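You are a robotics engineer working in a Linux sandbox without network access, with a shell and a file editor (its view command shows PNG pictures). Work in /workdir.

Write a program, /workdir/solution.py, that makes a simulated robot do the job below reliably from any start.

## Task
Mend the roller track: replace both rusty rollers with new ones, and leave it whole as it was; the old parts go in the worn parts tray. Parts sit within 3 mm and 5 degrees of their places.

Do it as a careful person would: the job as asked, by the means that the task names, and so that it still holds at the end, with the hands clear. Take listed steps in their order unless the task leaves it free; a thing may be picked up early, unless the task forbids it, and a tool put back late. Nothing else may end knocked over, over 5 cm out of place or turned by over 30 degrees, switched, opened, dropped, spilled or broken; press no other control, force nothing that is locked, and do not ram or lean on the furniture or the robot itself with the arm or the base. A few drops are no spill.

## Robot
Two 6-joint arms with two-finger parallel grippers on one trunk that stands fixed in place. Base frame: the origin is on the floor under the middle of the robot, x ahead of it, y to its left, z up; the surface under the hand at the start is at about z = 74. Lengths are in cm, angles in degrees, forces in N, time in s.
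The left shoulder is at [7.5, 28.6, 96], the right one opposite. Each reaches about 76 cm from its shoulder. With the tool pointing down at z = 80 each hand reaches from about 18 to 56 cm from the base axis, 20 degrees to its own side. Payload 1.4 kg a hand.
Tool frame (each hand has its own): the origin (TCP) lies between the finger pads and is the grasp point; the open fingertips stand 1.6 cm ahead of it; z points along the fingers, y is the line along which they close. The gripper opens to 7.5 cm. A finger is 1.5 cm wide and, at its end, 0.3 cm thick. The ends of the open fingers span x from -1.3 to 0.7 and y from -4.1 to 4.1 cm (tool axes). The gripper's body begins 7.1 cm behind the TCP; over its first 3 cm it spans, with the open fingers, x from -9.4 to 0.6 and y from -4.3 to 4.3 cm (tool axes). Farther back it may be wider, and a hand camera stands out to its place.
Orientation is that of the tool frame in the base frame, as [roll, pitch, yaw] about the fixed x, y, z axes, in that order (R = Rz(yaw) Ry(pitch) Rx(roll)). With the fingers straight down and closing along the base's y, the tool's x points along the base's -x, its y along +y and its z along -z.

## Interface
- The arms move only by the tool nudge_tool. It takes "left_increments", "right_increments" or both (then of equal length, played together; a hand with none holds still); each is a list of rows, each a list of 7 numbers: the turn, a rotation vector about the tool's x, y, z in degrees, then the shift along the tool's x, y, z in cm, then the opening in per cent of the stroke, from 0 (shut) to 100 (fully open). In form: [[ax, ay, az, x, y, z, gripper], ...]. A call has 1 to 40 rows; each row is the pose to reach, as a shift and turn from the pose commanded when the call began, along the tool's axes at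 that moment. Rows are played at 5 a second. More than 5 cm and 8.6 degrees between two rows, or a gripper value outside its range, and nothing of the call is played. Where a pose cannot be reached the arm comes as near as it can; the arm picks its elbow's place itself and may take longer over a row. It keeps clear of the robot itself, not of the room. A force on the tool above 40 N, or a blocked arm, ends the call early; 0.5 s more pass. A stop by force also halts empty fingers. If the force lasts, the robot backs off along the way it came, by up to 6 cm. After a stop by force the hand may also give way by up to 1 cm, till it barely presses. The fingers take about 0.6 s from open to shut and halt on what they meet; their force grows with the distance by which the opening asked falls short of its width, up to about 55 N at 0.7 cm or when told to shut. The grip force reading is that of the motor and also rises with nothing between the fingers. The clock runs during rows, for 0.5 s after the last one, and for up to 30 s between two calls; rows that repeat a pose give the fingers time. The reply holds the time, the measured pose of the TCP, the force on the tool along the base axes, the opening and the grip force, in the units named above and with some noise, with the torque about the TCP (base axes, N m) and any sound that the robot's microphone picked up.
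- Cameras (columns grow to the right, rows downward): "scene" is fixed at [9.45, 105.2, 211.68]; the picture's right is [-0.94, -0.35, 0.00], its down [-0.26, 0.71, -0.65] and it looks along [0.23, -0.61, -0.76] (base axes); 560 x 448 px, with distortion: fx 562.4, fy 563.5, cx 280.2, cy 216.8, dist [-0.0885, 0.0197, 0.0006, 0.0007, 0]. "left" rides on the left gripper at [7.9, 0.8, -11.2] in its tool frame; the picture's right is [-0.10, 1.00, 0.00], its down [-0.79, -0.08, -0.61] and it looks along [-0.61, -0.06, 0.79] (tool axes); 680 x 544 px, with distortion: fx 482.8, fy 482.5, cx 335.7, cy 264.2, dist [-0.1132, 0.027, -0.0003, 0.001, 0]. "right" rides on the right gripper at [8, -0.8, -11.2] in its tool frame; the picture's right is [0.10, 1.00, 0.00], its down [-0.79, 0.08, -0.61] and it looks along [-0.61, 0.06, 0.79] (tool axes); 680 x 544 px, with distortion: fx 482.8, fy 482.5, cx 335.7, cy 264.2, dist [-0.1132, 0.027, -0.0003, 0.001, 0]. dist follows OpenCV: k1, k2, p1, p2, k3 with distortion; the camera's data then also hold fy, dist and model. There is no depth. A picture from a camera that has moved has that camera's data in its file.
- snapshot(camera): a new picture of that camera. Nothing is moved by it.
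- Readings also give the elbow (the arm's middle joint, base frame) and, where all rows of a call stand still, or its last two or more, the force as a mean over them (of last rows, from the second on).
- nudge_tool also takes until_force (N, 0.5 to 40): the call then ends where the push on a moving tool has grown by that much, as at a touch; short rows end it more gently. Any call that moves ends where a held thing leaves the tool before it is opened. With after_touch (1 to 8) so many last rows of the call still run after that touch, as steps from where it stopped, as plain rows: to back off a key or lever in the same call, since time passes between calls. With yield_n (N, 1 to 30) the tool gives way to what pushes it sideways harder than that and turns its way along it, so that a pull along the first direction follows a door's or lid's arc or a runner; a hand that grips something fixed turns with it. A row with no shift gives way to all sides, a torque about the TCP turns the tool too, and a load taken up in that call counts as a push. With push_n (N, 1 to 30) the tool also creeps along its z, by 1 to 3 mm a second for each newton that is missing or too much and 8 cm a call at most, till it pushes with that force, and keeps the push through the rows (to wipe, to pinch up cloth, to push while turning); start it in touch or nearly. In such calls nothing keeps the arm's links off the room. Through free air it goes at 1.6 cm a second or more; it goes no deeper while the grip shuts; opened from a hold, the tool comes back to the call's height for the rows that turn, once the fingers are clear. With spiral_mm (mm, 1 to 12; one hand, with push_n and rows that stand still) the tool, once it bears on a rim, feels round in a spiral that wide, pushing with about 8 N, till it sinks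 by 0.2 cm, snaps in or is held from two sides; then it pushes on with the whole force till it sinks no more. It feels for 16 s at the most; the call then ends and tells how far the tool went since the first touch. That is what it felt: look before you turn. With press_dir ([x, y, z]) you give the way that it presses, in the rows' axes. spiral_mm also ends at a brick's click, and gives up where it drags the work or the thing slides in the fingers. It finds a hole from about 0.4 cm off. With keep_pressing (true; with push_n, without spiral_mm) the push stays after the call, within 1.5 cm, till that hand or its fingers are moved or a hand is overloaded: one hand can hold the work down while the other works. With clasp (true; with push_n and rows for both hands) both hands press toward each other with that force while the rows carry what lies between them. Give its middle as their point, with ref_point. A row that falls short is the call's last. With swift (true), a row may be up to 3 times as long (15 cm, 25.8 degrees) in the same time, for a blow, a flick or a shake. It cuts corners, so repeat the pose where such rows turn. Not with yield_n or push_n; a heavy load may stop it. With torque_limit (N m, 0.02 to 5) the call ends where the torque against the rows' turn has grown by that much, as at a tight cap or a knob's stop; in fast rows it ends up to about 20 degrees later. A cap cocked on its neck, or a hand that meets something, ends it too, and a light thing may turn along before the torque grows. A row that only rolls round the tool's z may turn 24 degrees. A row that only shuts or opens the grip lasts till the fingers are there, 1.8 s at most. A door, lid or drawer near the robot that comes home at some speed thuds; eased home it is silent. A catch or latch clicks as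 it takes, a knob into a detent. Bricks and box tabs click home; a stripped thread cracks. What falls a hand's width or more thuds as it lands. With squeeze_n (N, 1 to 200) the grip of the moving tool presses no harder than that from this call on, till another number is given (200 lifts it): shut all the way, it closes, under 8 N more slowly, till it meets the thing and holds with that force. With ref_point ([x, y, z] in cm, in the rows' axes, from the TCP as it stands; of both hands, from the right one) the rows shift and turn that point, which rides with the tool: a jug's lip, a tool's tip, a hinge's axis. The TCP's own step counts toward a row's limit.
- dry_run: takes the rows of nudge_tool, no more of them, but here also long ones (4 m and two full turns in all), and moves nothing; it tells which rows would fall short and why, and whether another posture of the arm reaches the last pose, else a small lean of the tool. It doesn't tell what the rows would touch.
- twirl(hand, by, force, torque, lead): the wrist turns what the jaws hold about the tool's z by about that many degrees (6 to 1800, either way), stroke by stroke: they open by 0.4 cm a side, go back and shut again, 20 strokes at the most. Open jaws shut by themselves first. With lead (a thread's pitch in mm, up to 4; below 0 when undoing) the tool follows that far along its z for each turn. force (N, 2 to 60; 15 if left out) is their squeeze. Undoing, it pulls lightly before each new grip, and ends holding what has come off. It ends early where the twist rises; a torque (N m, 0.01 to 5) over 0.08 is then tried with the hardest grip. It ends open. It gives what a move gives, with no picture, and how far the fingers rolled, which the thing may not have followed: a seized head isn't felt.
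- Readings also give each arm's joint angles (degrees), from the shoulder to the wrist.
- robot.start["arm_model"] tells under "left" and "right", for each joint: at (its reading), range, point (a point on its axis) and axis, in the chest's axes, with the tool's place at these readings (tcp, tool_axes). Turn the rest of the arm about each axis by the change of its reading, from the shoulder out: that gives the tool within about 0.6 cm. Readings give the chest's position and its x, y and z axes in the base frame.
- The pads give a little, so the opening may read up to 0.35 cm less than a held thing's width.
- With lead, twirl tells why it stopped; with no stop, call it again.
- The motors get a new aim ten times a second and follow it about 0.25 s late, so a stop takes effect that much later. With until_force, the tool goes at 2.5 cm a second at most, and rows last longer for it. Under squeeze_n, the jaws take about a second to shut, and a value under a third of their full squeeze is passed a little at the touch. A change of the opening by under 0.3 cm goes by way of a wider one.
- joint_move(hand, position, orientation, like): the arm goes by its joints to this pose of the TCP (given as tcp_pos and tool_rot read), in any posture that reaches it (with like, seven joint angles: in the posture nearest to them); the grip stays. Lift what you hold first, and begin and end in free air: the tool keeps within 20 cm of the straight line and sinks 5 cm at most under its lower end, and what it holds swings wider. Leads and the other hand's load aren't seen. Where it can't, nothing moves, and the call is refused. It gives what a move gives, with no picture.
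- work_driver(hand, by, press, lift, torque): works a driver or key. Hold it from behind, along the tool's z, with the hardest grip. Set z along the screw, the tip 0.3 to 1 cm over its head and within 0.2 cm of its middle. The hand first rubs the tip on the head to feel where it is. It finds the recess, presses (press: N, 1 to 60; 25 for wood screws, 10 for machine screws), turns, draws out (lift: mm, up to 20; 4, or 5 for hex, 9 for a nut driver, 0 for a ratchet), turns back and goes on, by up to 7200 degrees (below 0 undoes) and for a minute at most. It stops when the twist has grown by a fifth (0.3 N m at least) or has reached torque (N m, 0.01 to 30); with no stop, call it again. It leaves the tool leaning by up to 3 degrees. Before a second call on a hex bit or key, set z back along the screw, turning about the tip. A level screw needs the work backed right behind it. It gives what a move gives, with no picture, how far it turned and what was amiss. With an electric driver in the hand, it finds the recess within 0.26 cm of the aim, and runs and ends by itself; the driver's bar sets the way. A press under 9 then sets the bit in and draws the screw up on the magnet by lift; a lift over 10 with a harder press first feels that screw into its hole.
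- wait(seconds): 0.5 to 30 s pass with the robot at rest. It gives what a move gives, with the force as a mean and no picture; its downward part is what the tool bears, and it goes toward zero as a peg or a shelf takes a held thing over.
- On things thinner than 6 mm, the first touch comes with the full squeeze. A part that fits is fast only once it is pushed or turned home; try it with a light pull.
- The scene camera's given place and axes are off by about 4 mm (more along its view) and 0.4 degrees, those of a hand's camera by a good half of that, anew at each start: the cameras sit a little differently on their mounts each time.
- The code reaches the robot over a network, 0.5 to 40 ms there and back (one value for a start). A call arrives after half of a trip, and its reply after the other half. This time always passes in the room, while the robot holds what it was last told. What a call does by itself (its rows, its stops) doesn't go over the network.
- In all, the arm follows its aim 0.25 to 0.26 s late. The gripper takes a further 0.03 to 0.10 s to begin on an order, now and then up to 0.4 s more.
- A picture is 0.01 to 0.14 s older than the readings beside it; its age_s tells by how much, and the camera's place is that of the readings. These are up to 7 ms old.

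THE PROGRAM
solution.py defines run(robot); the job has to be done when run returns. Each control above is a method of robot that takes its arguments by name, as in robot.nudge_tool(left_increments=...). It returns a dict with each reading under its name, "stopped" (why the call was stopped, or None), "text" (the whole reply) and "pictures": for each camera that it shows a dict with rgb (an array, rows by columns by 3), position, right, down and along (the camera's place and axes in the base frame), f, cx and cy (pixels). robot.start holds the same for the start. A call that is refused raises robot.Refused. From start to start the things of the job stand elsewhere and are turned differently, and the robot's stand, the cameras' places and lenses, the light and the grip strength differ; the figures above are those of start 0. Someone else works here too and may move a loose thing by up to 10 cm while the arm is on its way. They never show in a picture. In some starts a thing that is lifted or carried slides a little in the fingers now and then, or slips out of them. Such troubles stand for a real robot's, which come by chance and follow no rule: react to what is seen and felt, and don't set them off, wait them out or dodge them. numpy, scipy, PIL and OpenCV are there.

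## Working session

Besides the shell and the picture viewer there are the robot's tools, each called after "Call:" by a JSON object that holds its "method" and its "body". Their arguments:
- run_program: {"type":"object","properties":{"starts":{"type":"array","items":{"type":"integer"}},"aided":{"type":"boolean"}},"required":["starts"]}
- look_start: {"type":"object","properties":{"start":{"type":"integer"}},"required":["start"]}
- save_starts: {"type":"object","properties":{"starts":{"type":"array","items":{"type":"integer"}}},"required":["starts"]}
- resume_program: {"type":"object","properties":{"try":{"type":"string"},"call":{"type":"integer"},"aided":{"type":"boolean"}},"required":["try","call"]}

Start 0 reads:
t: 0.0
left_tcp_pos: [26.51, 6.86, 99.38]
left_tool_rot: [180.0, 0.5, 179.9]
left_ft_force: [0.4, 1.0, -1.2]
left_torque: [0.03, 0.0, 0.0]
left_grip_width: 7.5
left_finger_force: 0.0
left_joint angles: [43.1, 14.7, 0.0, 84.6, 80.3, 90.3, 42.9]
left_elbow: [12.41, 24.0, 121.51]
right_tcp_pos: [29.62, -15.54, 97.26]
right_tool_rot: [179.5, 0.2, 180.0]
right_ft_force: [0.5, -1.3, 0.3]
right_torque: [0.01, -0.01, -0.02]
right_grip_width: 7.5
right_finger_force: 0.1
right_joint angles: [27.1, 9.0, 0.0, 96.5, 74.1, 89.7, 27.2]
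right_elbow: [11.5, -27.21, 122.09]
chest position: [-0.01, -0.01, 95.98]
chest axes: [[1.0, 0.0004, 0.0], [-0.0004, 1.0, 0.0], [0.0, 0.0, 1.0]]
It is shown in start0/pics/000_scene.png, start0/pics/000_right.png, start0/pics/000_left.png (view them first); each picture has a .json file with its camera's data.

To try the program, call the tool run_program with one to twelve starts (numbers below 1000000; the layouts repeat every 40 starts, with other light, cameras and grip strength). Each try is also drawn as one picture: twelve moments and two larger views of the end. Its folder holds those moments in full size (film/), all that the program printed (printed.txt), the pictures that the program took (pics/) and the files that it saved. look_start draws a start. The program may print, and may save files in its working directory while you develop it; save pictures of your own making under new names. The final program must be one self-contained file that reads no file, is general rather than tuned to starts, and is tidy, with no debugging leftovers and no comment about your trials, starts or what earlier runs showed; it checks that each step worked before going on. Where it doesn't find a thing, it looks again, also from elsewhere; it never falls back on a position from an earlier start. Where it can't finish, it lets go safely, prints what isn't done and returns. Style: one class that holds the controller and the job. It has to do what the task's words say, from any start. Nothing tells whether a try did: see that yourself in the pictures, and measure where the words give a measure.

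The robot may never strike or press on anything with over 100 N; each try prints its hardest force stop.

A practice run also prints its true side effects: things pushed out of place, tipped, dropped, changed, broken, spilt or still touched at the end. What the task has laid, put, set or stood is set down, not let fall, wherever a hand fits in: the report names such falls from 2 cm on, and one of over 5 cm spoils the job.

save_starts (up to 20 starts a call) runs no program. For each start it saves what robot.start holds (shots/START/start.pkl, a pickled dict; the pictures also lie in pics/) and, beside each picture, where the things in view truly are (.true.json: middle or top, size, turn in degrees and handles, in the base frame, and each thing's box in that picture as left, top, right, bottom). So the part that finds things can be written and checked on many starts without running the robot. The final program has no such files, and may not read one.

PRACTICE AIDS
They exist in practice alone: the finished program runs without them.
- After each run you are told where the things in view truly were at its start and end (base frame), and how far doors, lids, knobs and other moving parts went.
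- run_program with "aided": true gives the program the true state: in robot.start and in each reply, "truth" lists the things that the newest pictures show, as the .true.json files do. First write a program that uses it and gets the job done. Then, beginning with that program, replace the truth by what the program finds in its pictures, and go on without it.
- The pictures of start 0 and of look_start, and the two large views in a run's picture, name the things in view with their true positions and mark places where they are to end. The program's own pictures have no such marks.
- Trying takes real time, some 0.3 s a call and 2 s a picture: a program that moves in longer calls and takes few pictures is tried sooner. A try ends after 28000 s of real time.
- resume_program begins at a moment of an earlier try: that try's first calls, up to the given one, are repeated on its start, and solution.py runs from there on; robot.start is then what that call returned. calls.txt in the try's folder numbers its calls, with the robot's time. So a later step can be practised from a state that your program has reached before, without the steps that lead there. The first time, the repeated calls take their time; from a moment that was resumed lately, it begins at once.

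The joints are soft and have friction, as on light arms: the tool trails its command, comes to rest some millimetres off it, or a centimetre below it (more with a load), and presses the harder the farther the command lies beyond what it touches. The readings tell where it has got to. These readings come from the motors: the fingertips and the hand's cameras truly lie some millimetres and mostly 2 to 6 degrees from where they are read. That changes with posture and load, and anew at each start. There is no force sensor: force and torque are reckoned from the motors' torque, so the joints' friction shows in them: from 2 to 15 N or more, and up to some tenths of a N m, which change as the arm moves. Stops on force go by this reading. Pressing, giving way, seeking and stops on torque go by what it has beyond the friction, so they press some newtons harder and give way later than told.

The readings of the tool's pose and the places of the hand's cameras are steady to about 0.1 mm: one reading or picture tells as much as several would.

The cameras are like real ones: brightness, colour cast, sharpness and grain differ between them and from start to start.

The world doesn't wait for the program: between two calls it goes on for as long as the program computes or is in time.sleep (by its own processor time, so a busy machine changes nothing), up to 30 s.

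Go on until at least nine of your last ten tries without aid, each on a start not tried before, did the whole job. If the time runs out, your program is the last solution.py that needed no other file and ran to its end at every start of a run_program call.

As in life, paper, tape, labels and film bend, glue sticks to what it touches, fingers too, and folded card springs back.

```bash
cd /workdir && ls -laR . | head -50 && cat start0/pics/*.json && nproc && python3 -c "import cv2, scipy, numpy; print(cv2.__version__, scipy.__version__, numpy.__version__)"
```

```text
.:
total 16
drwxr-xr-x  4 agent agent 4096 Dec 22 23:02 .
drwxr-xr-x 22 root  root  4096 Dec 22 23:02 ..
drwxr-xr-x  2 agent agent 4096 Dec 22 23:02 pics
drwxr-xr-x  3 agent agent 4096 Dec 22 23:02 start0

./pics:
total 8
drwxr-xr-x 2 agent agent 4096 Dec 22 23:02 .
drwxr-xr-x 4 agent agent 4096 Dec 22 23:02 ..

./start0:
total 12
drwxr-xr-x 3 agent agent 4096 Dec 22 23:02 .
drwxr-xr-x 4 agent agent 4096 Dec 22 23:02 ..
drwxr-xr-x 2 agent agent 4096 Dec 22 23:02 pics

./start0/pics:
total 1292
drwxr-xr-x 2 agent agent   4096 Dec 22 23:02 .
drwxr-xr-x 3 agent agent   4096 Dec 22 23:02 ..
-rw-r--r-- 1 agent agent    272 Jan  1  1970 000_left.json
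-rw-r--r-- 1 agent agent 452315 Jan  1  1970 000_left.png
-rw-r--r-- 1 agent agent    272 Jan  1  1970 000_right.json
-rw-r--r-- 1 agent agent 467963 Jan  1  1970 000_right.png
-rw-r--r-- 1 agent agent    271 Jan  1  1970 000_scene.json
-rw-r--r-- 1 agent agent 375207 Jan  1  1970 000_scene.png
{"position": [18.55, 7.69, 110.52], "right": [0.0987, 0.9951, 0.001], "down": [0.7833, -0.0783, 0.6167], "along": [0.6137, -0.0602, -0.7873], "f": 482.8, "cx": 335.7, "cy": 264.2, "fy": 482.5, "dist": [-0.1132, 0.027, -0.0003, 0.001, 0], "model": "radial", "age_s": 0.039}{"position": [21.61, -16.39, 108.35], "right": [-0.0976, 0.9952, 0.008], "down": [0.786, 0.0721, 0.6141], "along": [0.6106, 0.0662, -0.7892], "f": 482.8, "cx": 335.7, "cy": 264.2, "fy": 482.5, "dist": [-0.1132, 0.027, -0.0003, 0.001, 0], "model": "radial", "age_s": 0.038}{"position": [9.45, 105.2, 211.68], "right": [-0.9379, -0.3469, 0.0], "down": [-0.264, 0.7138, -0.6486], "along": [0.225, -0.6083, -0.7611], "f": 562.4, "cx": 280.2, "cy": 216.8, "fy": 563.5, "dist": [-0.0885, 0.0197, 0.0006, 0.0007, 0], "model": "radial", "age_s": 0.05}2
4.12.0 1.16.1 2.3.5
```

View /workdir/start0/pics/000_scene.png

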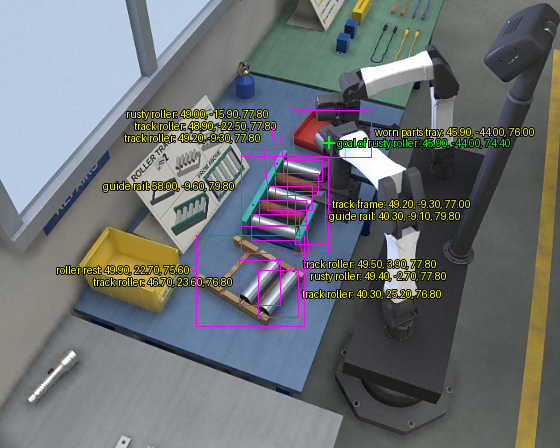

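View /workdir/start0/pics/000_right.png

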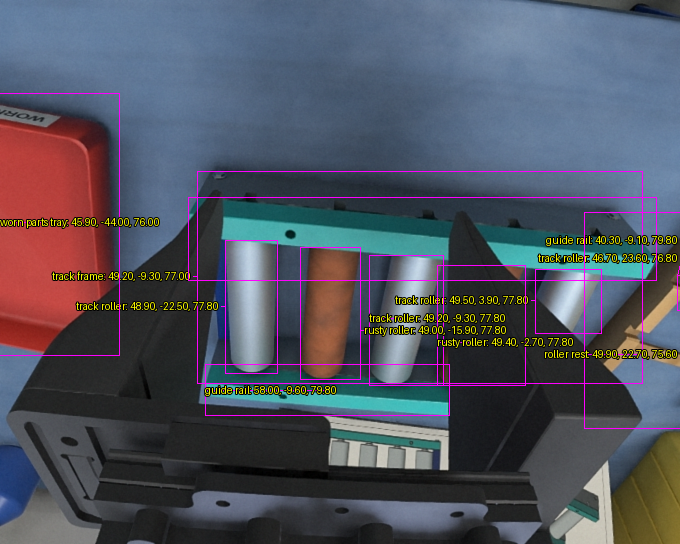

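View /workdir/start0/pics/000_left.png

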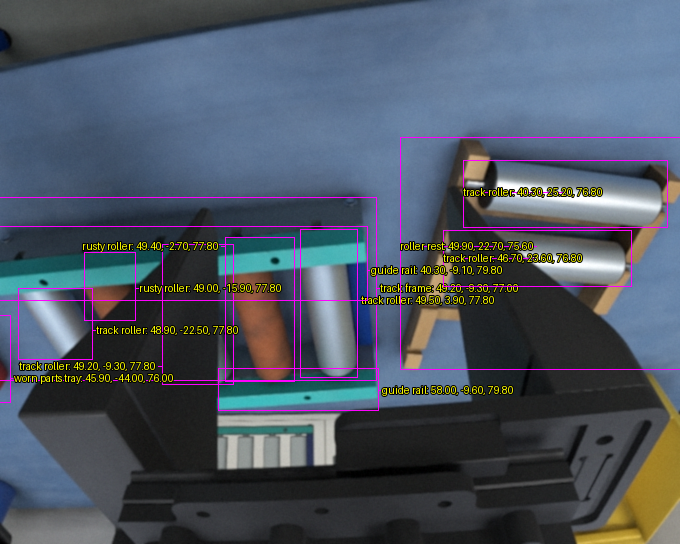

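Call:
{"method": "save_starts", "body": {"starts": [0,1,2,3,4,5,6,7,8,9,10,11,12,13,14,15,16,17,18,19]}}

```text
shots/0: start.pkl, pics/000_scene.true.json, pics/000_right.true.json, pics/000_left.true.json
shots/1: start.pkl, pics/000_scene.true.json, pics/000_right.true.json, pics/000_left.true.json
shots/2: start.pkl, pics/000_scene.true.json, pics/000_right.true.json, pics/000_left.true.json
shots/3: start.pkl, pics/000_scene.true.json, pics/000_right.true.json, pics/000_left.true.json
shots/4: start.pkl, pics/000_scene.true.json, pics/000_right.true.json, pics/000_left.true.json
shots/5: start.pkl, pics/000_scene.true.json, pics/000_right.true.json, pics/000_left.true.json
shots/6: start.pkl, pics/000_scene.true.json, pics/000_right.true.json, pics/000_left.true.json
shots/7: start.pkl, pics/000_scene.true.json, pics/000_right.true.json, pics/000_left.true.json
shots/8: start.pkl, pics/000_scene.true.json, pics/000_right.true.json, pics/000_left.true.json
shots/9: start.pkl, pics/000_scene.true.json, pics/000_right.true.json, pics/000_left.true.json
shots/10: start.pkl, pics/000_scene.true.json, pics/000_right.true.json, pics/000_left.true.json
shots/11: start.pkl, pics/000_scene.true.json, pics/000_right.true.json, pics/000_left.true.json
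shots/12: start.pkl, pics/000_scene.true.json, pics/000_right.true.json, pics/000_left.true.json
shots/13: start.pkl, pics/000_scene.true.json, pics/000_right.true.json, pics/000_left.true.json
shots/14: start.pkl, pics/000_scene.true.json, pics/000_right.true.json, pics/000_left.true.json
shots/15: start.pkl, pics/000_scene.true.json, pics/000_right.true.json, pics/000_left.true.json
shots/16: start.pkl, pics/000_scene.true.json, pics/000_right.true.json, pics/000_left.true.json
shots/17: start.pkl, pics/000_scene.true.json, pics/000_right.true.json, pics/000_left.true.json
shots/18: start.pkl, pics/000_scene.true.json, pics/000_right.true.json, pics/000_left.true.json
shots/19: start.pkl, pics/000_scene.true.json, pics/000_right.true.json, pics/000_left.true.json
```

Call:
{"method": "save_starts", "body": {"starts": [20,21,22,23,24,25,26,27,28,29,30,31,32,33,34,35,36,37,38,39]}}

```text
shots/20: start.pkl, pics/000_scene.true.json, pics/000_right.true.json, pics/000_left.true.json
shots/21: start.pkl, pics/000_scene.true.json, pics/000_right.true.json, pics/000_left.true.json
shots/22: start.pkl, pics/000_scene.true.json, pics/000_right.true.json, pics/000_left.true.json
shots/23: start.pkl, pics/000_scene.true.json, pics/000_right.true.json, pics/000_left.true.json
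shots/24: start.pkl, pics/000_scene.true.json, pics/000_right.true.json, pics/000_left.true.json
shots/25: start.pkl, pics/000_scene.true.json, pics/000_right.true.json, pics/000_left.true.json
shots/26: start.pkl, pics/000_scene.true.json, pics/000_right.true.json, pics/000_left.true.json
shots/27: start.pkl, pics/000_scene.true.json, pics/000_right.true.json, pics/000_left.true.json
shots/28: start.pkl, pics/000_scene.true.json, pics/000_right.true.json, pics/000_left.true.json
shots/29: start.pkl, pics/000_scene.true.json, pics/000_right.true.json, pics/000_left.true.json
shots/30: start.pkl, pics/000_scene.true.json, pics/000_right.true.json, pics/000_left.true.json
shots/31: start.pkl, pics/000_scene.true.json, pics/000_right.true.json, pics/000_left.true.json
shots/32: start.pkl, pics/000_scene.true.json, pics/000_right.true.json, pics/000_left.true.json
shots/33: start.pkl, pics/000_scene.true.json, pics/000_right.true.json, pics/000_left.true.json
shots/34: start.pkl, pics/000_scene.true.json, pics/000_right.true.json, pics/000_left.true.json
shots/35: start.pkl, pics/000_scene.true.json, pics/000_right.true.json, pics/000_left.true.json
shots/36: start.pkl, pics/000_scene.true.json, pics/000_right.true.json, pics/000_left.true.json
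shots/37: start.pkl, pics/000_scene.true.json, pics/000_right.true.json, pics/000_left.true.json
shots/38: start.pkl, pics/000_scene.true.json, pics/000_right.true.json, pics/000_left.true.json
shots/39: start.pkl, pics/000_scene.true.json, pics/000_right.true.json, pics/000_left.true.json
```

```bash
cd /workdir && ls -R shots/0 && cat shots/0/pics/000_scene.true.json && python3 -c "
import pickle
s=pickle.load(open('shots/0/start.pkl','rb'))
for k,v in s.items():
    if k=='pictures':
        for c,p in v.items(): print(c,{a:(b if a!='rgb' else b.shape) for a,b in p.items()})
    else: print(k,repr(v))
"
```

```text
shots/0:
pics
start.pkl

shots/0/pics:
000_left.json
000_left.png
000_left.true.json
000_right.json
000_right.png
000_right.true.json
000_scene.json
000_scene.png
000_scene.true.json
{"time_s": 0.0, "things": [{"name": "track frame", "centre": [49.2, -9.3, 77.0], "size": [34.0, 19.8, 6.0], "yaw": -91.0, "tilt": 0, "foot_top_z": [74.0, 79.9], "box": [241, 156, 328, 253]}, {"name": "track roller", "centre": [49.5, 3.9, 77.8], "size": [4.0, 18.2, 4.0], "yaw": -91.0, "tilt": 0, "foot_top_z": [75.8, 79.8], "box": [251, 214, 299, 240]}, {"name": "track roller", "centre": [40.3, 25.2, 76.8], "size": [4.0, 18.2, 4.0], "yaw": -14.0, "tilt": 15, "foot_top_z": [74.3, 79.2], "box": [258, 270, 298, 317]}, {"name": "track roller", "centre": [49.2, -9.3, 77.8], "size": [4.0, 18.2, 4.0], "yaw": -91.0, "tilt": 0, "foot_top_z": [75.8, 79.8], "box": [267, 186, 312, 210]}, {"name": "track roller", "centre": [46.7, 23.6, 76.8], "size": [4.0, 18.2, 4.0], "yaw": -14.0, "tilt": 15, "foot_top_z": [74.3, 79.2], "box": [239, 260, 280, 305]}, {"name": "track roller", "centre": [48.9, -22.5, 77.8], "size": [4.0, 18.2, 4.0], "yaw": -91.0, "tilt": 0, "foot_top_z": [75.8, 79.8], "box":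 [283, 160, 322, 181]}, {"name": "guide rail", "centre": [40.3, -9.1, 79.8], "size": [34.0, 1.9, 2.4], "yaw": -91.0, "tilt": 0, "foot_top_z": [78.6, 81.0], "box": [295, 191, 325, 244]}, {"name": "guide rail", "centre": [58.0, -9.6, 79.8], "size": [34.0, 1.9, 2.4], "yaw": -91.0, "tilt": 0, "foot_top_z": [78.6, 81.0], "box": [241, 149, 287, 226]}, {"name": "rusty roller", "centre": [49.4, -2.7, 77.8], "size": [4.0, 18.2, 4.0], "yaw": -91.0, "tilt": 0, "foot_top_z": [75.8, 79.8], "box": [259, 200, 306, 225]}, {"name": "rusty roller", "centre": [49.0, -15.9, 77.8], "size": [4.0, 18.2, 4.0], "yaw": -91.0, "tilt": 0, "foot_top_z": [75.8, 79.8], "box": [275, 173, 318, 195]}, {"name": "worn parts tray", "top": [45.9, -44.0, 74.4], "size": [16.4, 23.4], "yaw": -99.0}, {"name": "roller rest", "centre": [49.9, 22.7, 75.6], "size": [25.0, 19.0, 3.2], "yaw": -14.0, "tilt": 0, "foot_top_z": [74.0, 77.2], "box": [196, 235, 304, 326]}, {"name": "worn parts tray", "centre": [45.9, -44.0, 76.0], "size": [17.0, 24.0, 4.0], "yaw": -99.0, "tilt": 0, "foot_top_z": [74.0, 78.0], "box": [293, 110, 371, 157]}]}stopped None
text 't: 0.0\nleft_tcp_pos: [26.51, 6.86, 99.38]\nleft_tool_rot: [180.0, 0.5, 179.9]\nleft_ft_force: [0.4, 1.0, -1.2]\nleft_torque: [0.03, 0.0, 0.0]\nleft_grip_width: 7.5\nleft_finger_force: 0.0\nleft_joint angles: [43.1, 14.7, 0.0, 84.6, 80.3, 90.3, 42.9]\nleft_elbow: [12.41, 24.0, 121.51]\nright_tcp_pos: [29.62, -15.54, 97.26]\nright_tool_rot: [179.5, 0.2, 180.0]\nright_ft_force: [0.5, -1.3, 0.3]\nright_torque: [0.01, -0.01, -0.02]\nright_grip_width: 7.5\nright_finger_force: 0.1\nright_joint angles: [27.1, 9.0, 0.0, 96.5, 74.1, 89.7, 27.2]\nright_elbow: [11.5, -27.21, 122.09]\nchest position: [-0.01, -0.01, 95.98]\nchest axes: [[1.0, 0.0004, 0.0], [-0.0004, 1.0, 0.0], [0.0,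 0.0, 1.0]]'
t 0.0
left_tcp_pos [26.51, 6.86, 99.38]
left_tool_rot [180.0, 0.5, 179.9]
left_ft_force [0.4, 1.0, -1.2]
left_torque [0.03, 0.0, 0.0]
left_grip_width 7.5
left_finger_force 0.0
left_joint angles [43.1, 14.7, 0.0, 84.6, 80.3, 90.3, 42.9]
left_elbow [12.41, 24.0, 121.51]
right_tcp_pos [29.62, -15.54, 97.26]
right_tool_rot [179.5, 0.2, 180.0]
right_ft_force [0.5, -1.3, 0.3]
right_torque [0.01, -0.01, -0.02]
right_grip_width 7.5
right_finger_force 0.1
right_joint angles [27.1, 9.0, 0.0, 96.5, 74.1, 89.7, 27.2]
right_elbow [11.5, -27.21, 122.09]
chest position [-0.01, -0.01, 95.98]
chest axes [[1.0, 0.0004, 0.0], [-0.0004, 1.0, 0.0], [0.0, 0.0, 1.0]]
scene {'position': array([  9.45, 105.2 , 211.68]), 'right': array([-0.9379, -0.3469,  0.    ]), 'down': array([-0.264 ,  0.7138, -0.6486]), 'along': array([ 0.225 , -0.6083, -0.7611]), 'f': 562.4, 'cx': 280.2, 'cy': 216.8, 'fy': 563.5, 'dist': array([-0.0885,  0.0197,  0.0006,  0.0007,  0.    ]), 'model': 'radial', 'age_s': 0.05, 'rgb': (448, 560, 3)}
right {'position': array([ 21.61, -16.39, 108.35]), 'right': array([-0.0976,  0.9952,  0.008 ]), 'down': array([0.786 , 0.0721, 0.6141]), 'along': array([ 0.6106,  0.0662, -0.7892]), 'f': 482.8, 'cx': 335.7, 'cy': 264.2, 'fy': 482.5, 'dist': array([-0.1132,  0.027 , -0.0003,  0.001 ,  0.    ]), 'model': 'radial', 'age_s': 0.038, 'rgb': (544, 680, 3)}
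left {'position': array([ 18.55,   7.69, 110.52]), 'right': array([0.0987, 0.9951, 0.001 ]), 'down': array([ 0.7833, -0.0783,  0.6167]), 'along': array([ 0.6137, -0.0602, -0.7873]), 'f': 482.8, 'cx': 335.7, 'cy': 264.2, 'fy': 482.5, 'dist': array([-0.1132,  0.027 , -0.0003,  0.001 ,  0.    ]), 'model': 'radial', 'age_s': 0.039, 'rgb': (544, 680, 3)}
arm_model {'left': {'at': [43.06, 14.75, 0.0, 84.64, 80.28, 90.33, 42.93], 'range': [[-148.0, 173.0], [-88.0, 118.0], [0.0, 0.0], [2.0, 175.0], [-88.0, 88.0], [2.0, 178.0], [-118.0, 118.0]], 'point': [[6.0, 30.0, -4.09], [7.46, 28.63, 0.0], [7.46, 28.63, 0.0], [12.37, 24.04, 25.53], [30.74, 6.87, 27.45], [33.66, 4.15, 20.08], [30.81, 6.84, 16.52]], 'axis': [[0.0, 0.0, -1.0], [0.6828, 0.7306, 0.0], [0.0, 0.0, 0.0], [0.6828, 0.7306, 0.0], [0.6828, 0.7306, 0.0], [0.7306, -0.6828, 0.0058], [-0.0082, -0.0002, 1.0]], 'slides': [False, False, False, False, False, False, False], 'tcp': [26.51, 6.86, 3.39], 'tool_axes': [[-1.0, 0.0023, -0.0082], [0.0023, 1.0, 0.0003], [0.0082, 0.0002, -1.0]]}, 'right': {'at': [27.13, 8.99, 0.0, 96.5, 74.1, 89.69, 27.2], 'range': [[-148.0, 173.0], [-88.0, 118.0], [0.0, 0.0], [2.0, 175.0], [-88.0, 88.0], [2.0, 178.0], [-118.0, 118.0]], 'point': [[6.0, -30.0, -4.09], [7.78, -29.09, 0.0], [7.78, -29.09, 0.0], [11.45, -27.21, 26.08], [33.89, -15.71, 25.32], [37.45, -13.89, 17.95], [33.95, -15.66, 14.39]], 'axis': [[0.0, 0.0, 1.0], [-0.456, 0.89, 0.0], [0.0, 0.0, 0.0], [-0.456, 0.89, 0.0], [-0.456, 0.89, 0.0], [-0.89, -0.456, -0.0072], [0.0039, 0.0081, -1.0]], 'slides': [False, False, False, False, False, False, False], 'tcp': [29.6, -15.55, 1.27], 'tool_axes': [[-1.0, 0.0012, -0.0039], [0.0012, 1.0, 0.0081], [0.0039, 0.0081, -1.0]]}}
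```

```bash
cd /workdir && mkdir -p tmp && python3 -c "
import pickle,cv2,numpy as np
s=pickle.load(open('shots/0/start.pkl','rb'))
im=s['pictures']['scene']['rgb']
c=im[80:340,110:380]
cv2.imwrite('tmp/a.png',cv2.resize(c,None,fx=4,fy=4,interpolation=cv2.INTER_CUBIC)[:,:,::-1])
cv2.imwrite('tmp/b.png',cv2.resize(s['pictures']['right']['rgb'],None,fx=1.8,fy=1.8,interpolation=cv2.INTER_CUBIC)[:,:,::-1])
ims=[pickle.load(open(f'shots/{i}/start.pkl','rb'))['pictures']['scene']['rgb'] for i in range(1,13)]
cv2.imwrite('tmp/c.png',np.vstack([np.hstack(ims[i*4:i*4+4]) for i in range(3)])[:,:,::-1])
"
python3 - <<'E'
import json
for i in range(40):
    th={}
    for c in ['scene','left','right']:
        for t in json.load(open(f'/workdir/shots/{i}/pics/000_{c}.true.json'))['things']:
            if 'centre' in t: th[(t['name'],tuple(t['centre']))]=t
    print(i)
    for k,t in sorted(th.items()):
        if t['name'] in('track frame','roller rest','worn parts tray','rusty roller') or (t['name'] not in ('track roller','guide rail')): print('   ',t['name'],t['centre'],t['size'],t['yaw'])
E
```

```text
0
    roller rest [49.9, 22.7, 75.6] [25.0, 19.0, 3.2] -14.0
    rusty roller [49.0, -15.9, 77.8] [4.0, 18.2, 4.0] -91.0
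    rusty roller [49.4, -2.7, 77.8] [4.0, 18.2, 4.0] -91.0
    track frame [49.2, -9.3, 77.0] [34.0, 19.8, 6.0] -91.0
    worn parts tray [45.9, -44.0, 76.0] [17.0, 24.0, 4.0] -99.0
1
    roller rest [43.3, 41.5, 75.6] [25.0, 19.0, 3.2] 12.0
    rusty roller [35.7, -3.9, 77.8] [4.0, 18.2, 4.0] -104.0
    rusty roller [39.0, 8.9, 77.8] [4.0, 18.2, 4.0] -104.0
    track frame [37.3, 2.5, 77.0] [34.0, 19.8, 6.0] -104.0
    worn parts tray [37.8, -34.0, 76.0] [17.0, 24.0, 4.0] -82.0
2
    leaflet [71.0, -2.8, 87.3] [42.0, 19.3, 26.5] -107.0
    roller rest [37.7, 27.1, 75.6] [25.0, 19.0, 3.2] 22.0
    rusty roller [33.7, -13.1, 77.8] [4.0, 18.2, 4.0] -93.0
    rusty roller [34.3, 0.0, 77.8] [4.0, 18.2, 4.0] -93.0
    track frame [34.0, -6.5, 77.0] [34.0, 19.8, 6.0] -93.0
    worn parts tray [39.7, -40.0, 76.0] [17.0, 24.0, 4.0] -102.0
3
    roller rest [55.7, 22.8, 75.6] [25.0, 19.0, 3.2] -14.0
    rusty roller [49.9, -21.4, 77.8] [4.0, 18.2, 4.0] -95.0
    rusty roller [51.1, -8.3, 77.8] [4.0, 18.2, 4.0] -95.0
    track frame [50.5, -14.8, 77.0] [34.0, 19.8, 6.0] -95.0
    worn parts tray [50.0, -47.6, 76.0] [17.0, 24.0, 4.0] -115.0
4
    leaflet [71.0, -13.6, 87.3] [42.0, 19.3, 26.5] -87.0
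    roller rest [35.3, 18.3, 75.6] [25.0, 19.0, 3.2] -8.0
    rusty roller [42.3, -24.2, 77.8] [4.0, 18.2, 4.0] -107.0
    rusty roller [46.1, -11.6, 77.8] [4.0, 18.2, 4.0] -107.0
    track frame [44.2, -17.9, 77.0] [34.0, 19.8, 6.0] -107.0
    worn parts tray [52.8, -50.1, 76.0] [17.0, 24.0, 4.0] -74.0
5
    leaflet [73.3, -0.5, 87.3] [42.0, 19.3, 26.5] -84.0
    roller rest [41.7, 29.2, 75.6] [25.0, 19.0, 3.2] 12.0
    rusty roller [40.4, 3.0, 77.8] [4.0, 18.2, 4.0] -77.0
    rusty roller [43.3, -9.9, 77.8] [4.0, 18.2, 4.0] -77.0
    track frame [41.8, -3.4, 77.0] [34.0, 19.8, 6.0] -77.0
    worn parts tray [39.4, -34.9, 76.0] [17.0, 24.0, 4.0] -81.0
6
    leaflet [69.4, -13.8, 87.3] [42.0, 19.3, 26.5] -82.0
    roller rest [44.2, 30.7, 75.6] [25.0, 19.0, 3.2] -7.0
    rusty roller [34.2, 0.3, 77.8] [4.0, 18.2, 4.0] -74.0
    rusty roller [37.9, -12.4, 77.8] [4.0, 18.2, 4.0] -74.0
    track frame [36.0, -6.0, 77.0] [34.0, 19.8, 6.0] -74.0
    worn parts tray [35.9, -40.9, 76.0] [17.0, 24.0, 4.0] -108.0
7
    roller rest [56.9, 25.0, 75.6] [25.0, 19.0, 3.2] 2.0
    rusty roller [52.4, -17.6, 77.8] [4.0, 18.2, 4.0] -99.0
    rusty roller [54.4, -4.6, 77.8] [4.0, 18.2, 4.0] -99.0
    track frame [53.4, -11.1, 77.0] [34.0, 19.8, 6.0] -99.0
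    worn parts tray [51.7, -43.1, 76.0] [17.0, 24.0, 4.0] -92.0
8
    roller rest [37.5, 34.9, 75.6] [25.0, 19.0, 3.2] 29.0
    rusty roller [39.6, -9.7, 77.8] [4.0, 18.2, 4.0] -102.0
    rusty roller [42.4, 3.2, 77.8] [4.0, 18.2, 4.0] -102.0
    track frame [41.0, -3.3, 77.0] [34.0, 19.8, 6.0] -102.0
    worn parts tray [37.3, -39.0, 76.0] [17.0, 24.0, 4.0] -83.0
9
    leaflet [69.1, -7.8, 87.3] [42.0, 19.3, 26.5] -82.0
    roller rest [37.9, 31.6, 75.6] [25.0, 19.0, 3.2] 21.0
    rusty roller [40.8, 2.1, 77.8] [4.0, 18.2, 4.0] -79.0
    rusty roller [43.3, -10.9, 77.8] [4.0, 18.2, 4.0] -79.0
    track frame [42.0, -4.4, 77.0] [34.0, 19.8, 6.0] -79.0
    worn parts tray [41.5, -43.6, 76.0] [17.0, 24.0, 4.0] -104.0
10
    roller rest [45.7, 35.6, 75.6] [25.0, 19.0, 3.2] 13.0
    rusty roller [38.2, -7.1, 77.8] [4.0, 18.2, 4.0] -102.0
    rusty roller [41.0, 5.9, 77.8] [4.0, 18.2, 4.0] -102.0
    track frame [39.6, -0.6, 77.0] [34.0, 19.8, 6.0] -102.0
    worn parts tray [44.9, -36.3, 76.0] [17.0, 24.0, 4.0] -63.0
11
    roller rest [39.8, 18.3, 75.6] [25.0, 19.0, 3.2] 0.0
    rusty roller [41.0, -6.7, 77.8] [4.0, 18.2, 4.0] -71.0
    rusty roller [45.3, -19.1, 77.8] [4.0, 18.2, 4.0] -71.0
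    track frame [43.2, -12.9, 77.0] [34.0, 19.8, 6.0] -71.0
    worn parts tray [36.4, -46.7, 76.0] [17.0, 24.0, 4.0] -108.0
12
    roller rest [47.7, 33.6, 75.6] [25.0, 19.0, 3.2] 8.0
    rusty roller [49.8, -8.1, 77.8] [4.0, 18.2, 4.0] -103.0
    rusty roller [52.8, 4.7, 77.8] [4.0, 18.2, 4.0] -103.0
    track frame [51.3, -1.7, 77.0] [34.0, 19.8, 6.0] -103.0
    worn parts tray [45.2, -37.2, 76.0] [17.0, 24.0, 4.0] -89.0
13
    roller rest [47.1, 26.8, 75.6] [25.0, 19.0, 3.2] -27.0
    rusty roller [51.0, -2.9, 77.8] [4.0, 18.2, 4.0] -89.0
    rusty roller [51.2, -16.1, 77.8] [4.0, 18.2, 4.0] -89.0
    track frame [51.1, -9.5, 77.0] [34.0, 19.8, 6.0] -89.0
    worn parts tray [47.1, -42.6, 76.0] [17.0, 24.0, 4.0] -92.0
14
    roller rest [54.0, 34.5, 75.6] [25.0, 19.0, 3.2] -15.0
    rusty roller [50.3, -10.1, 77.8] [4.0, 18.2, 4.0] -93.0
    rusty roller [50.8, 3.1, 77.8] [4.0, 18.2, 4.0] -93.0
    track frame [50.6, -3.5, 77.0] [34.0, 19.8, 6.0] -93.0
    worn parts tray [49.0, -39.0, 76.0] [17.0, 24.0, 4.0] -99.0
15
    roller rest [52.6, 21.0, 75.6] [25.0, 19.0, 3.2] 12.0
    rusty roller [50.0, -12.1, 77.8] [4.0, 18.2, 4.0] -81.0
    rusty roller [52.0, -25.1, 77.8] [4.0, 18.2, 4.0] -81.0
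    track frame [51.0, -18.6, 77.0] [34.0, 19.8, 6.0] -81.0
    worn parts tray [51.7, -53.6, 76.0] [17.0, 24.0, 4.0] -101.0
16
    leaflet [67.0, -16.7, 87.3] [42.0, 19.3, 26.5] -107.0
    roller rest [40.4, 19.8, 75.6] [25.0, 19.0, 3.2] 0.0
    rusty roller [34.1, -6.0, 77.8] [4.0, 18.2, 4.0] -78.0
    rusty roller [36.8, -19.0, 77.8] [4.0, 18.2, 4.0] -78.0
    track frame [35.4, -12.5, 77.0] [34.0, 19.8, 6.0] -78.0
    worn parts tray [31.1, -48.5, 76.0] [17.0, 24.0, 4.0] -90.0
17
    leaflet [68.0, -1.3, 87.3] [42.0, 19.3, 26.5] -94.0
    roller rest [35.7, 36.0, 75.6] [25.0, 19.0, 3.2] 33.0
    rusty roller [40.2, -10.4, 77.8] [4.0, 18.2, 4.0] -103.0
    rusty roller [43.1, 2.4, 77.8] [4.0, 18.2, 4.0] -103.0
    track frame [41.7, -4.0, 77.0] [34.0, 19.8, 6.0] -103.0
    worn parts tray [41.9, -38.1, 76.0] [17.0, 24.0, 4.0] -121.0
18
    leaflet [63.7, 0.1, 87.3] [42.0, 19.3, 26.5] -83.0
    roller rest [34.9, 30.1, 75.6] [25.0, 19.0, 3.2] -4.0
    rusty roller [30.4, -11.8, 77.8] [4.0, 18.2, 4.0] -98.0
    rusty roller [32.1, 1.3, 77.8] [4.0, 18.2, 4.0] -98.0
    track frame [31.3, -5.2, 77.0] [34.0, 19.8, 6.0] -98.0
    worn parts tray [32.4, -40.4, 76.0] [17.0, 24.0, 4.0] -84.0
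19
    roller rest [48.0, 23.3, 75.6] [25.0, 19.0, 3.2] -7.0
    rusty roller [48.9, -2.3, 77.8] [4.0, 18.2, 4.0] -79.0
    rusty roller [51.3, -15.3, 77.8] [4.0, 18.2, 4.0] -79.0
    track frame [50.1, -8.8, 77.0] [34.0, 19.8, 6.0] -79.0
    worn parts tray [50.7, -39.3, 76.0] [17.0, 24.0, 4.0] -98.0
20
    roller rest [49.7, 29.2, 75.6] [25.0, 19.0, 3.2] 17.0
    rusty roller [39.4, -15.0, 77.8] [4.0, 18.2, 4.0] -102.0
    rusty roller [42.1, -2.0, 77.8] [4.0, 18.2, 4.0] -102.0
    track frame [40.7, -8.5, 77.0] [34.0, 19.8, 6.0] -102.0
    worn parts tray [52.8, -40.9, 76.0] [17.0, 24.0, 4.0] -76.0
21
    roller rest [46.7, 31.6, 75.6] [25.0, 19.0, 3.2] -11.0
    rusty roller [45.5, -12.5, 77.8] [4.0, 18.2, 4.0] -114.0
    rusty roller [50.9, -0.5, 77.8] [4.0, 18.2, 4.0] -114.0
    track frame [48.2, -6.5, 77.0] [34.0, 19.8, 6.0] -114.0
    worn parts tray [54.3, -40.7, 76.0] [17.0, 24.0, 4.0] -79.0
22
    roller rest [52.8, 20.5, 75.6] [25.0, 19.0, 3.2] 29.0
    rusty roller [49.8, -11.0, 77.8] [4.0, 18.2, 4.0] -76.0
    rusty roller [52.9, -23.8, 77.8] [4.0, 18.2, 4.0] -76.0
    track frame [51.3, -17.4, 77.0] [34.0, 19.8, 6.0] -76.0
23
    leaflet [71.5, -1.0, 87.3] [42.0, 19.3, 26.5] -103.0
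    roller rest [48.6, 37.3, 75.6] [25.0, 19.0, 3.2] -20.0
    rusty roller [40.7, 7.1, 77.8] [4.0, 18.2, 4.0] -77.0
    rusty roller [43.7, -5.8, 77.8] [4.0, 18.2, 4.0] -77.0
    track frame [42.2, 0.6, 77.0] [34.0, 19.8, 6.0] -77.0
    worn parts tray [54.8, -34.1, 76.0] [17.0, 24.0, 4.0] -90.0
24
    roller rest [53.2, 29.1, 75.6] [25.0, 19.0, 3.2] -10.0
    rusty roller [51.3, -11.9, 77.8] [4.0, 18.2, 4.0] -91.0
    rusty roller [51.5, 1.3, 77.8] [4.0, 18.2, 4.0] -91.0
    track frame [51.4, -5.3, 77.0] [34.0, 19.8, 6.0] -91.0
    worn parts tray [45.3, -42.0, 76.0] [17.0, 24.0, 4.0] -94.0
25
    roller rest [51.4, 25.1, 75.6] [25.0, 19.0, 3.2] 16.0
    rusty roller [48.4, -13.5, 77.8] [4.0, 18.2, 4.0] -94.0
    rusty roller [49.4, -0.3, 77.8] [4.0, 18.2, 4.0] -94.0
    track frame [48.9, -6.9, 77.0] [34.0, 19.8, 6.0] -94.0
    worn parts tray [46.6, -43.2, 76.0] [17.0, 24.0, 4.0] -118.0
26
    roller rest [52.3, 28.3, 75.6] [25.0, 19.0, 3.2] 19.0
    rusty roller [50.5, 1.2, 77.8] [4.0, 18.2, 4.0] -86.0
    rusty roller [51.6, -11.9, 77.8] [4.0, 18.2, 4.0] -86.0
    track frame [51.0, -5.4, 77.0] [34.0, 19.8, 6.0] -86.0
    worn parts tray [53.0, -37.3, 76.0] [17.0, 24.0, 4.0] -83.0
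27
    roller rest [43.5, 19.7, 75.6] [25.0, 19.0, 3.2] -2.0
    rusty roller [42.1, -7.7, 77.8] [4.0, 18.2, 4.0] -54.0
    rusty roller [49.8, -18.4, 77.8] [4.0, 18.2, 4.0] -54.0
    track frame [46.0, -13.0, 77.0] [34.0, 19.8, 6.0] -54.0
    worn parts tray [48.1, -44.8, 76.0] [17.0, 24.0, 4.0] -85.0
28
    roller rest [47.0, 22.6, 75.6] [25.0, 19.0, 3.2] -3.0
    rusty roller [48.6, -2.4, 77.8] [4.0, 18.2, 4.0] -72.0
    rusty roller [52.6, -15.0, 77.8] [4.0, 18.2, 4.0] -72.0
    track frame [50.6, -8.7, 77.0] [34.0, 19.8, 6.0] -72.0
    worn parts tray [47.5, -41.9, 76.0] [17.0, 24.0, 4.0] -75.0
29
    roller rest [46.9, 21.4, 75.6] [25.0, 19.0, 3.2] 1.0
    rusty roller [54.0, -20.1, 77.8] [4.0, 18.2, 4.0] -95.0
    rusty roller [55.2, -6.9, 77.8] [4.0, 18.2, 4.0] -95.0
    track frame [54.6, -13.5, 77.0] [34.0, 19.8, 6.0] -95.0
    worn parts tray [50.0, -44.2, 76.0] [17.0, 24.0, 4.0] -80.0
30
    leaflet [72.1, -11.8, 87.3] [42.0, 19.3, 26.5] -92.0
    roller rest [33.9, 22.3, 75.6] [25.0, 19.0, 3.2] 10.0
    rusty roller [32.0, -5.3, 77.8] [4.0, 18.2, 4.0] -55.0
    rusty roller [39.6, -16.1, 77.8] [4.0, 18.2, 4.0] -55.0
    track frame [35.8, -10.7, 77.0] [34.0, 19.8, 6.0] -55.0
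    worn parts tray [37.6, -47.0, 76.0] [17.0, 24.0, 4.0] -119.0
31
    roller rest [49.0, 26.0, 75.6] [25.0, 19.0, 3.2] 0.0
    rusty roller [48.1, -14.7, 77.8] [4.0, 18.2, 4.0] -117.0
    rusty roller [54.2, -3.0, 77.8] [4.0, 18.2, 4.0] -117.0
    track frame [51.2, -8.8, 77.0] [34.0, 19.8, 6.0] -117.0
    worn parts tray [46.4, -44.8, 76.0] [17.0, 24.0, 4.0] -79.0
32
    leaflet [64.7, -22.3, 87.3] [42.0, 19.3, 26.5] -92.0
    roller rest [40.9, 23.2, 75.6] [25.0, 19.0, 3.2] -10.0
    rusty roller [36.5, -3.9, 77.8] [4.0, 18.2, 4.0] -74.0
    rusty roller [40.1, -16.6, 77.8] [4.0, 18.2, 4.0] -74.0
    track frame [38.3, -10.2, 77.0] [34.0, 19.8, 6.0] -74.0
    worn parts tray [32.5, -48.5, 76.0] [17.0, 24.0, 4.0] -61.0
33
    roller rest [51.3, 22.6, 75.6] [25.0, 19.0, 3.2] -1.0
    rusty roller [50.4, -1.1, 77.8] [4.0, 18.2, 4.0] -82.0
    rusty roller [52.3, -14.1, 77.8] [4.0, 18.2, 4.0] -82.0
    track frame [51.3, -7.6, 77.0] [34.0, 19.8, 6.0] -82.0
34
    roller rest [47.6, 16.8, 75.6] [25.0, 19.0, 3.2] -7.0
    rusty roller [38.1, -23.5, 77.8] [4.0, 18.2, 4.0] -121.0
    rusty roller [44.9, -12.1, 77.8] [4.0, 18.2, 4.0] -121.0
    track frame [41.5, -17.8, 77.0] [34.0, 19.8, 6.0] -121.0
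    worn parts tray [45.2, -53.6, 76.0] [17.0, 24.0, 4.0] -96.0
35
    roller rest [51.3, 32.0, 75.6] [25.0, 19.0, 3.2] -20.0
    rusty roller [39.8, -7.4, 77.8] [4.0, 18.2, 4.0] -92.0
    rusty roller [40.1, 5.8, 77.8] [4.0, 18.2, 4.0] -92.0
    track frame [40.0, -0.8, 77.0] [34.0, 19.8, 6.0] -92.0
    worn parts tray [44.8, -36.7, 76.0] [17.0, 24.0, 4.0] -80.0
36
    roller rest [46.3, 40.2, 75.6] [25.0, 19.0, 3.2] 9.0
    rusty roller [40.9, 10.1, 77.8] [4.0, 18.2, 4.0] -38.0
    rusty roller [51.4, 2.1, 77.8] [4.0, 18.2, 4.0] -38.0
    track frame [46.2, 6.1, 77.0] [34.0, 19.8, 6.0] -38.0
    worn parts tray [41.7, -27.2, 76.0] [17.0, 24.0, 4.0] -59.0
37
    roller rest [49.6, 30.9, 75.6] [25.0, 19.0, 3.2] 0.0
    rusty roller [40.8, -10.0, 77.8] [4.0, 18.2, 4.0] -98.0
    rusty roller [42.7, 3.1, 77.8] [4.0, 18.2, 4.0] -98.0
    track frame [41.7, -3.5, 77.0] [34.0, 19.8, 6.0] -98.0
    worn parts tray [43.6, -40.0, 76.0] [17.0, 24.0, 4.0] -119.0
38
    leaflet [60.3, -4.6, 87.3] [42.0, 19.3, 26.5] -93.0
    roller rest [30.1, 33.4, 75.6] [25.0, 19.0, 3.2] 0.0
    rusty roller [31.5, -4.2, 77.8] [4.0, 18.2, 4.0] -92.0
    rusty roller [32.1, 9.0, 77.8] [4.0, 18.2, 4.0] -92.0
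    track frame [31.8, 2.4, 77.0] [34.0, 19.8, 6.0] -92.0
    worn parts tray [32.3, -34.4, 76.0] [17.0, 24.0, 4.0] -96.0
39
    roller rest [47.2, 25.6, 75.6] [25.0, 19.0, 3.2] 4.0
    rusty roller [43.9, -23.2, 77.8] [4.0, 18.2, 4.0] -93.0
    rusty roller [44.7, -10.0, 77.8] [4.0, 18.2, 4.0] -93.0
    track frame [44.3, -16.6, 77.0] [34.0, 19.8, 6.0] -93.0
    worn parts tray [36.8, -49.0, 76.0] [17.0, 24.0, 4.0] -98.0
```

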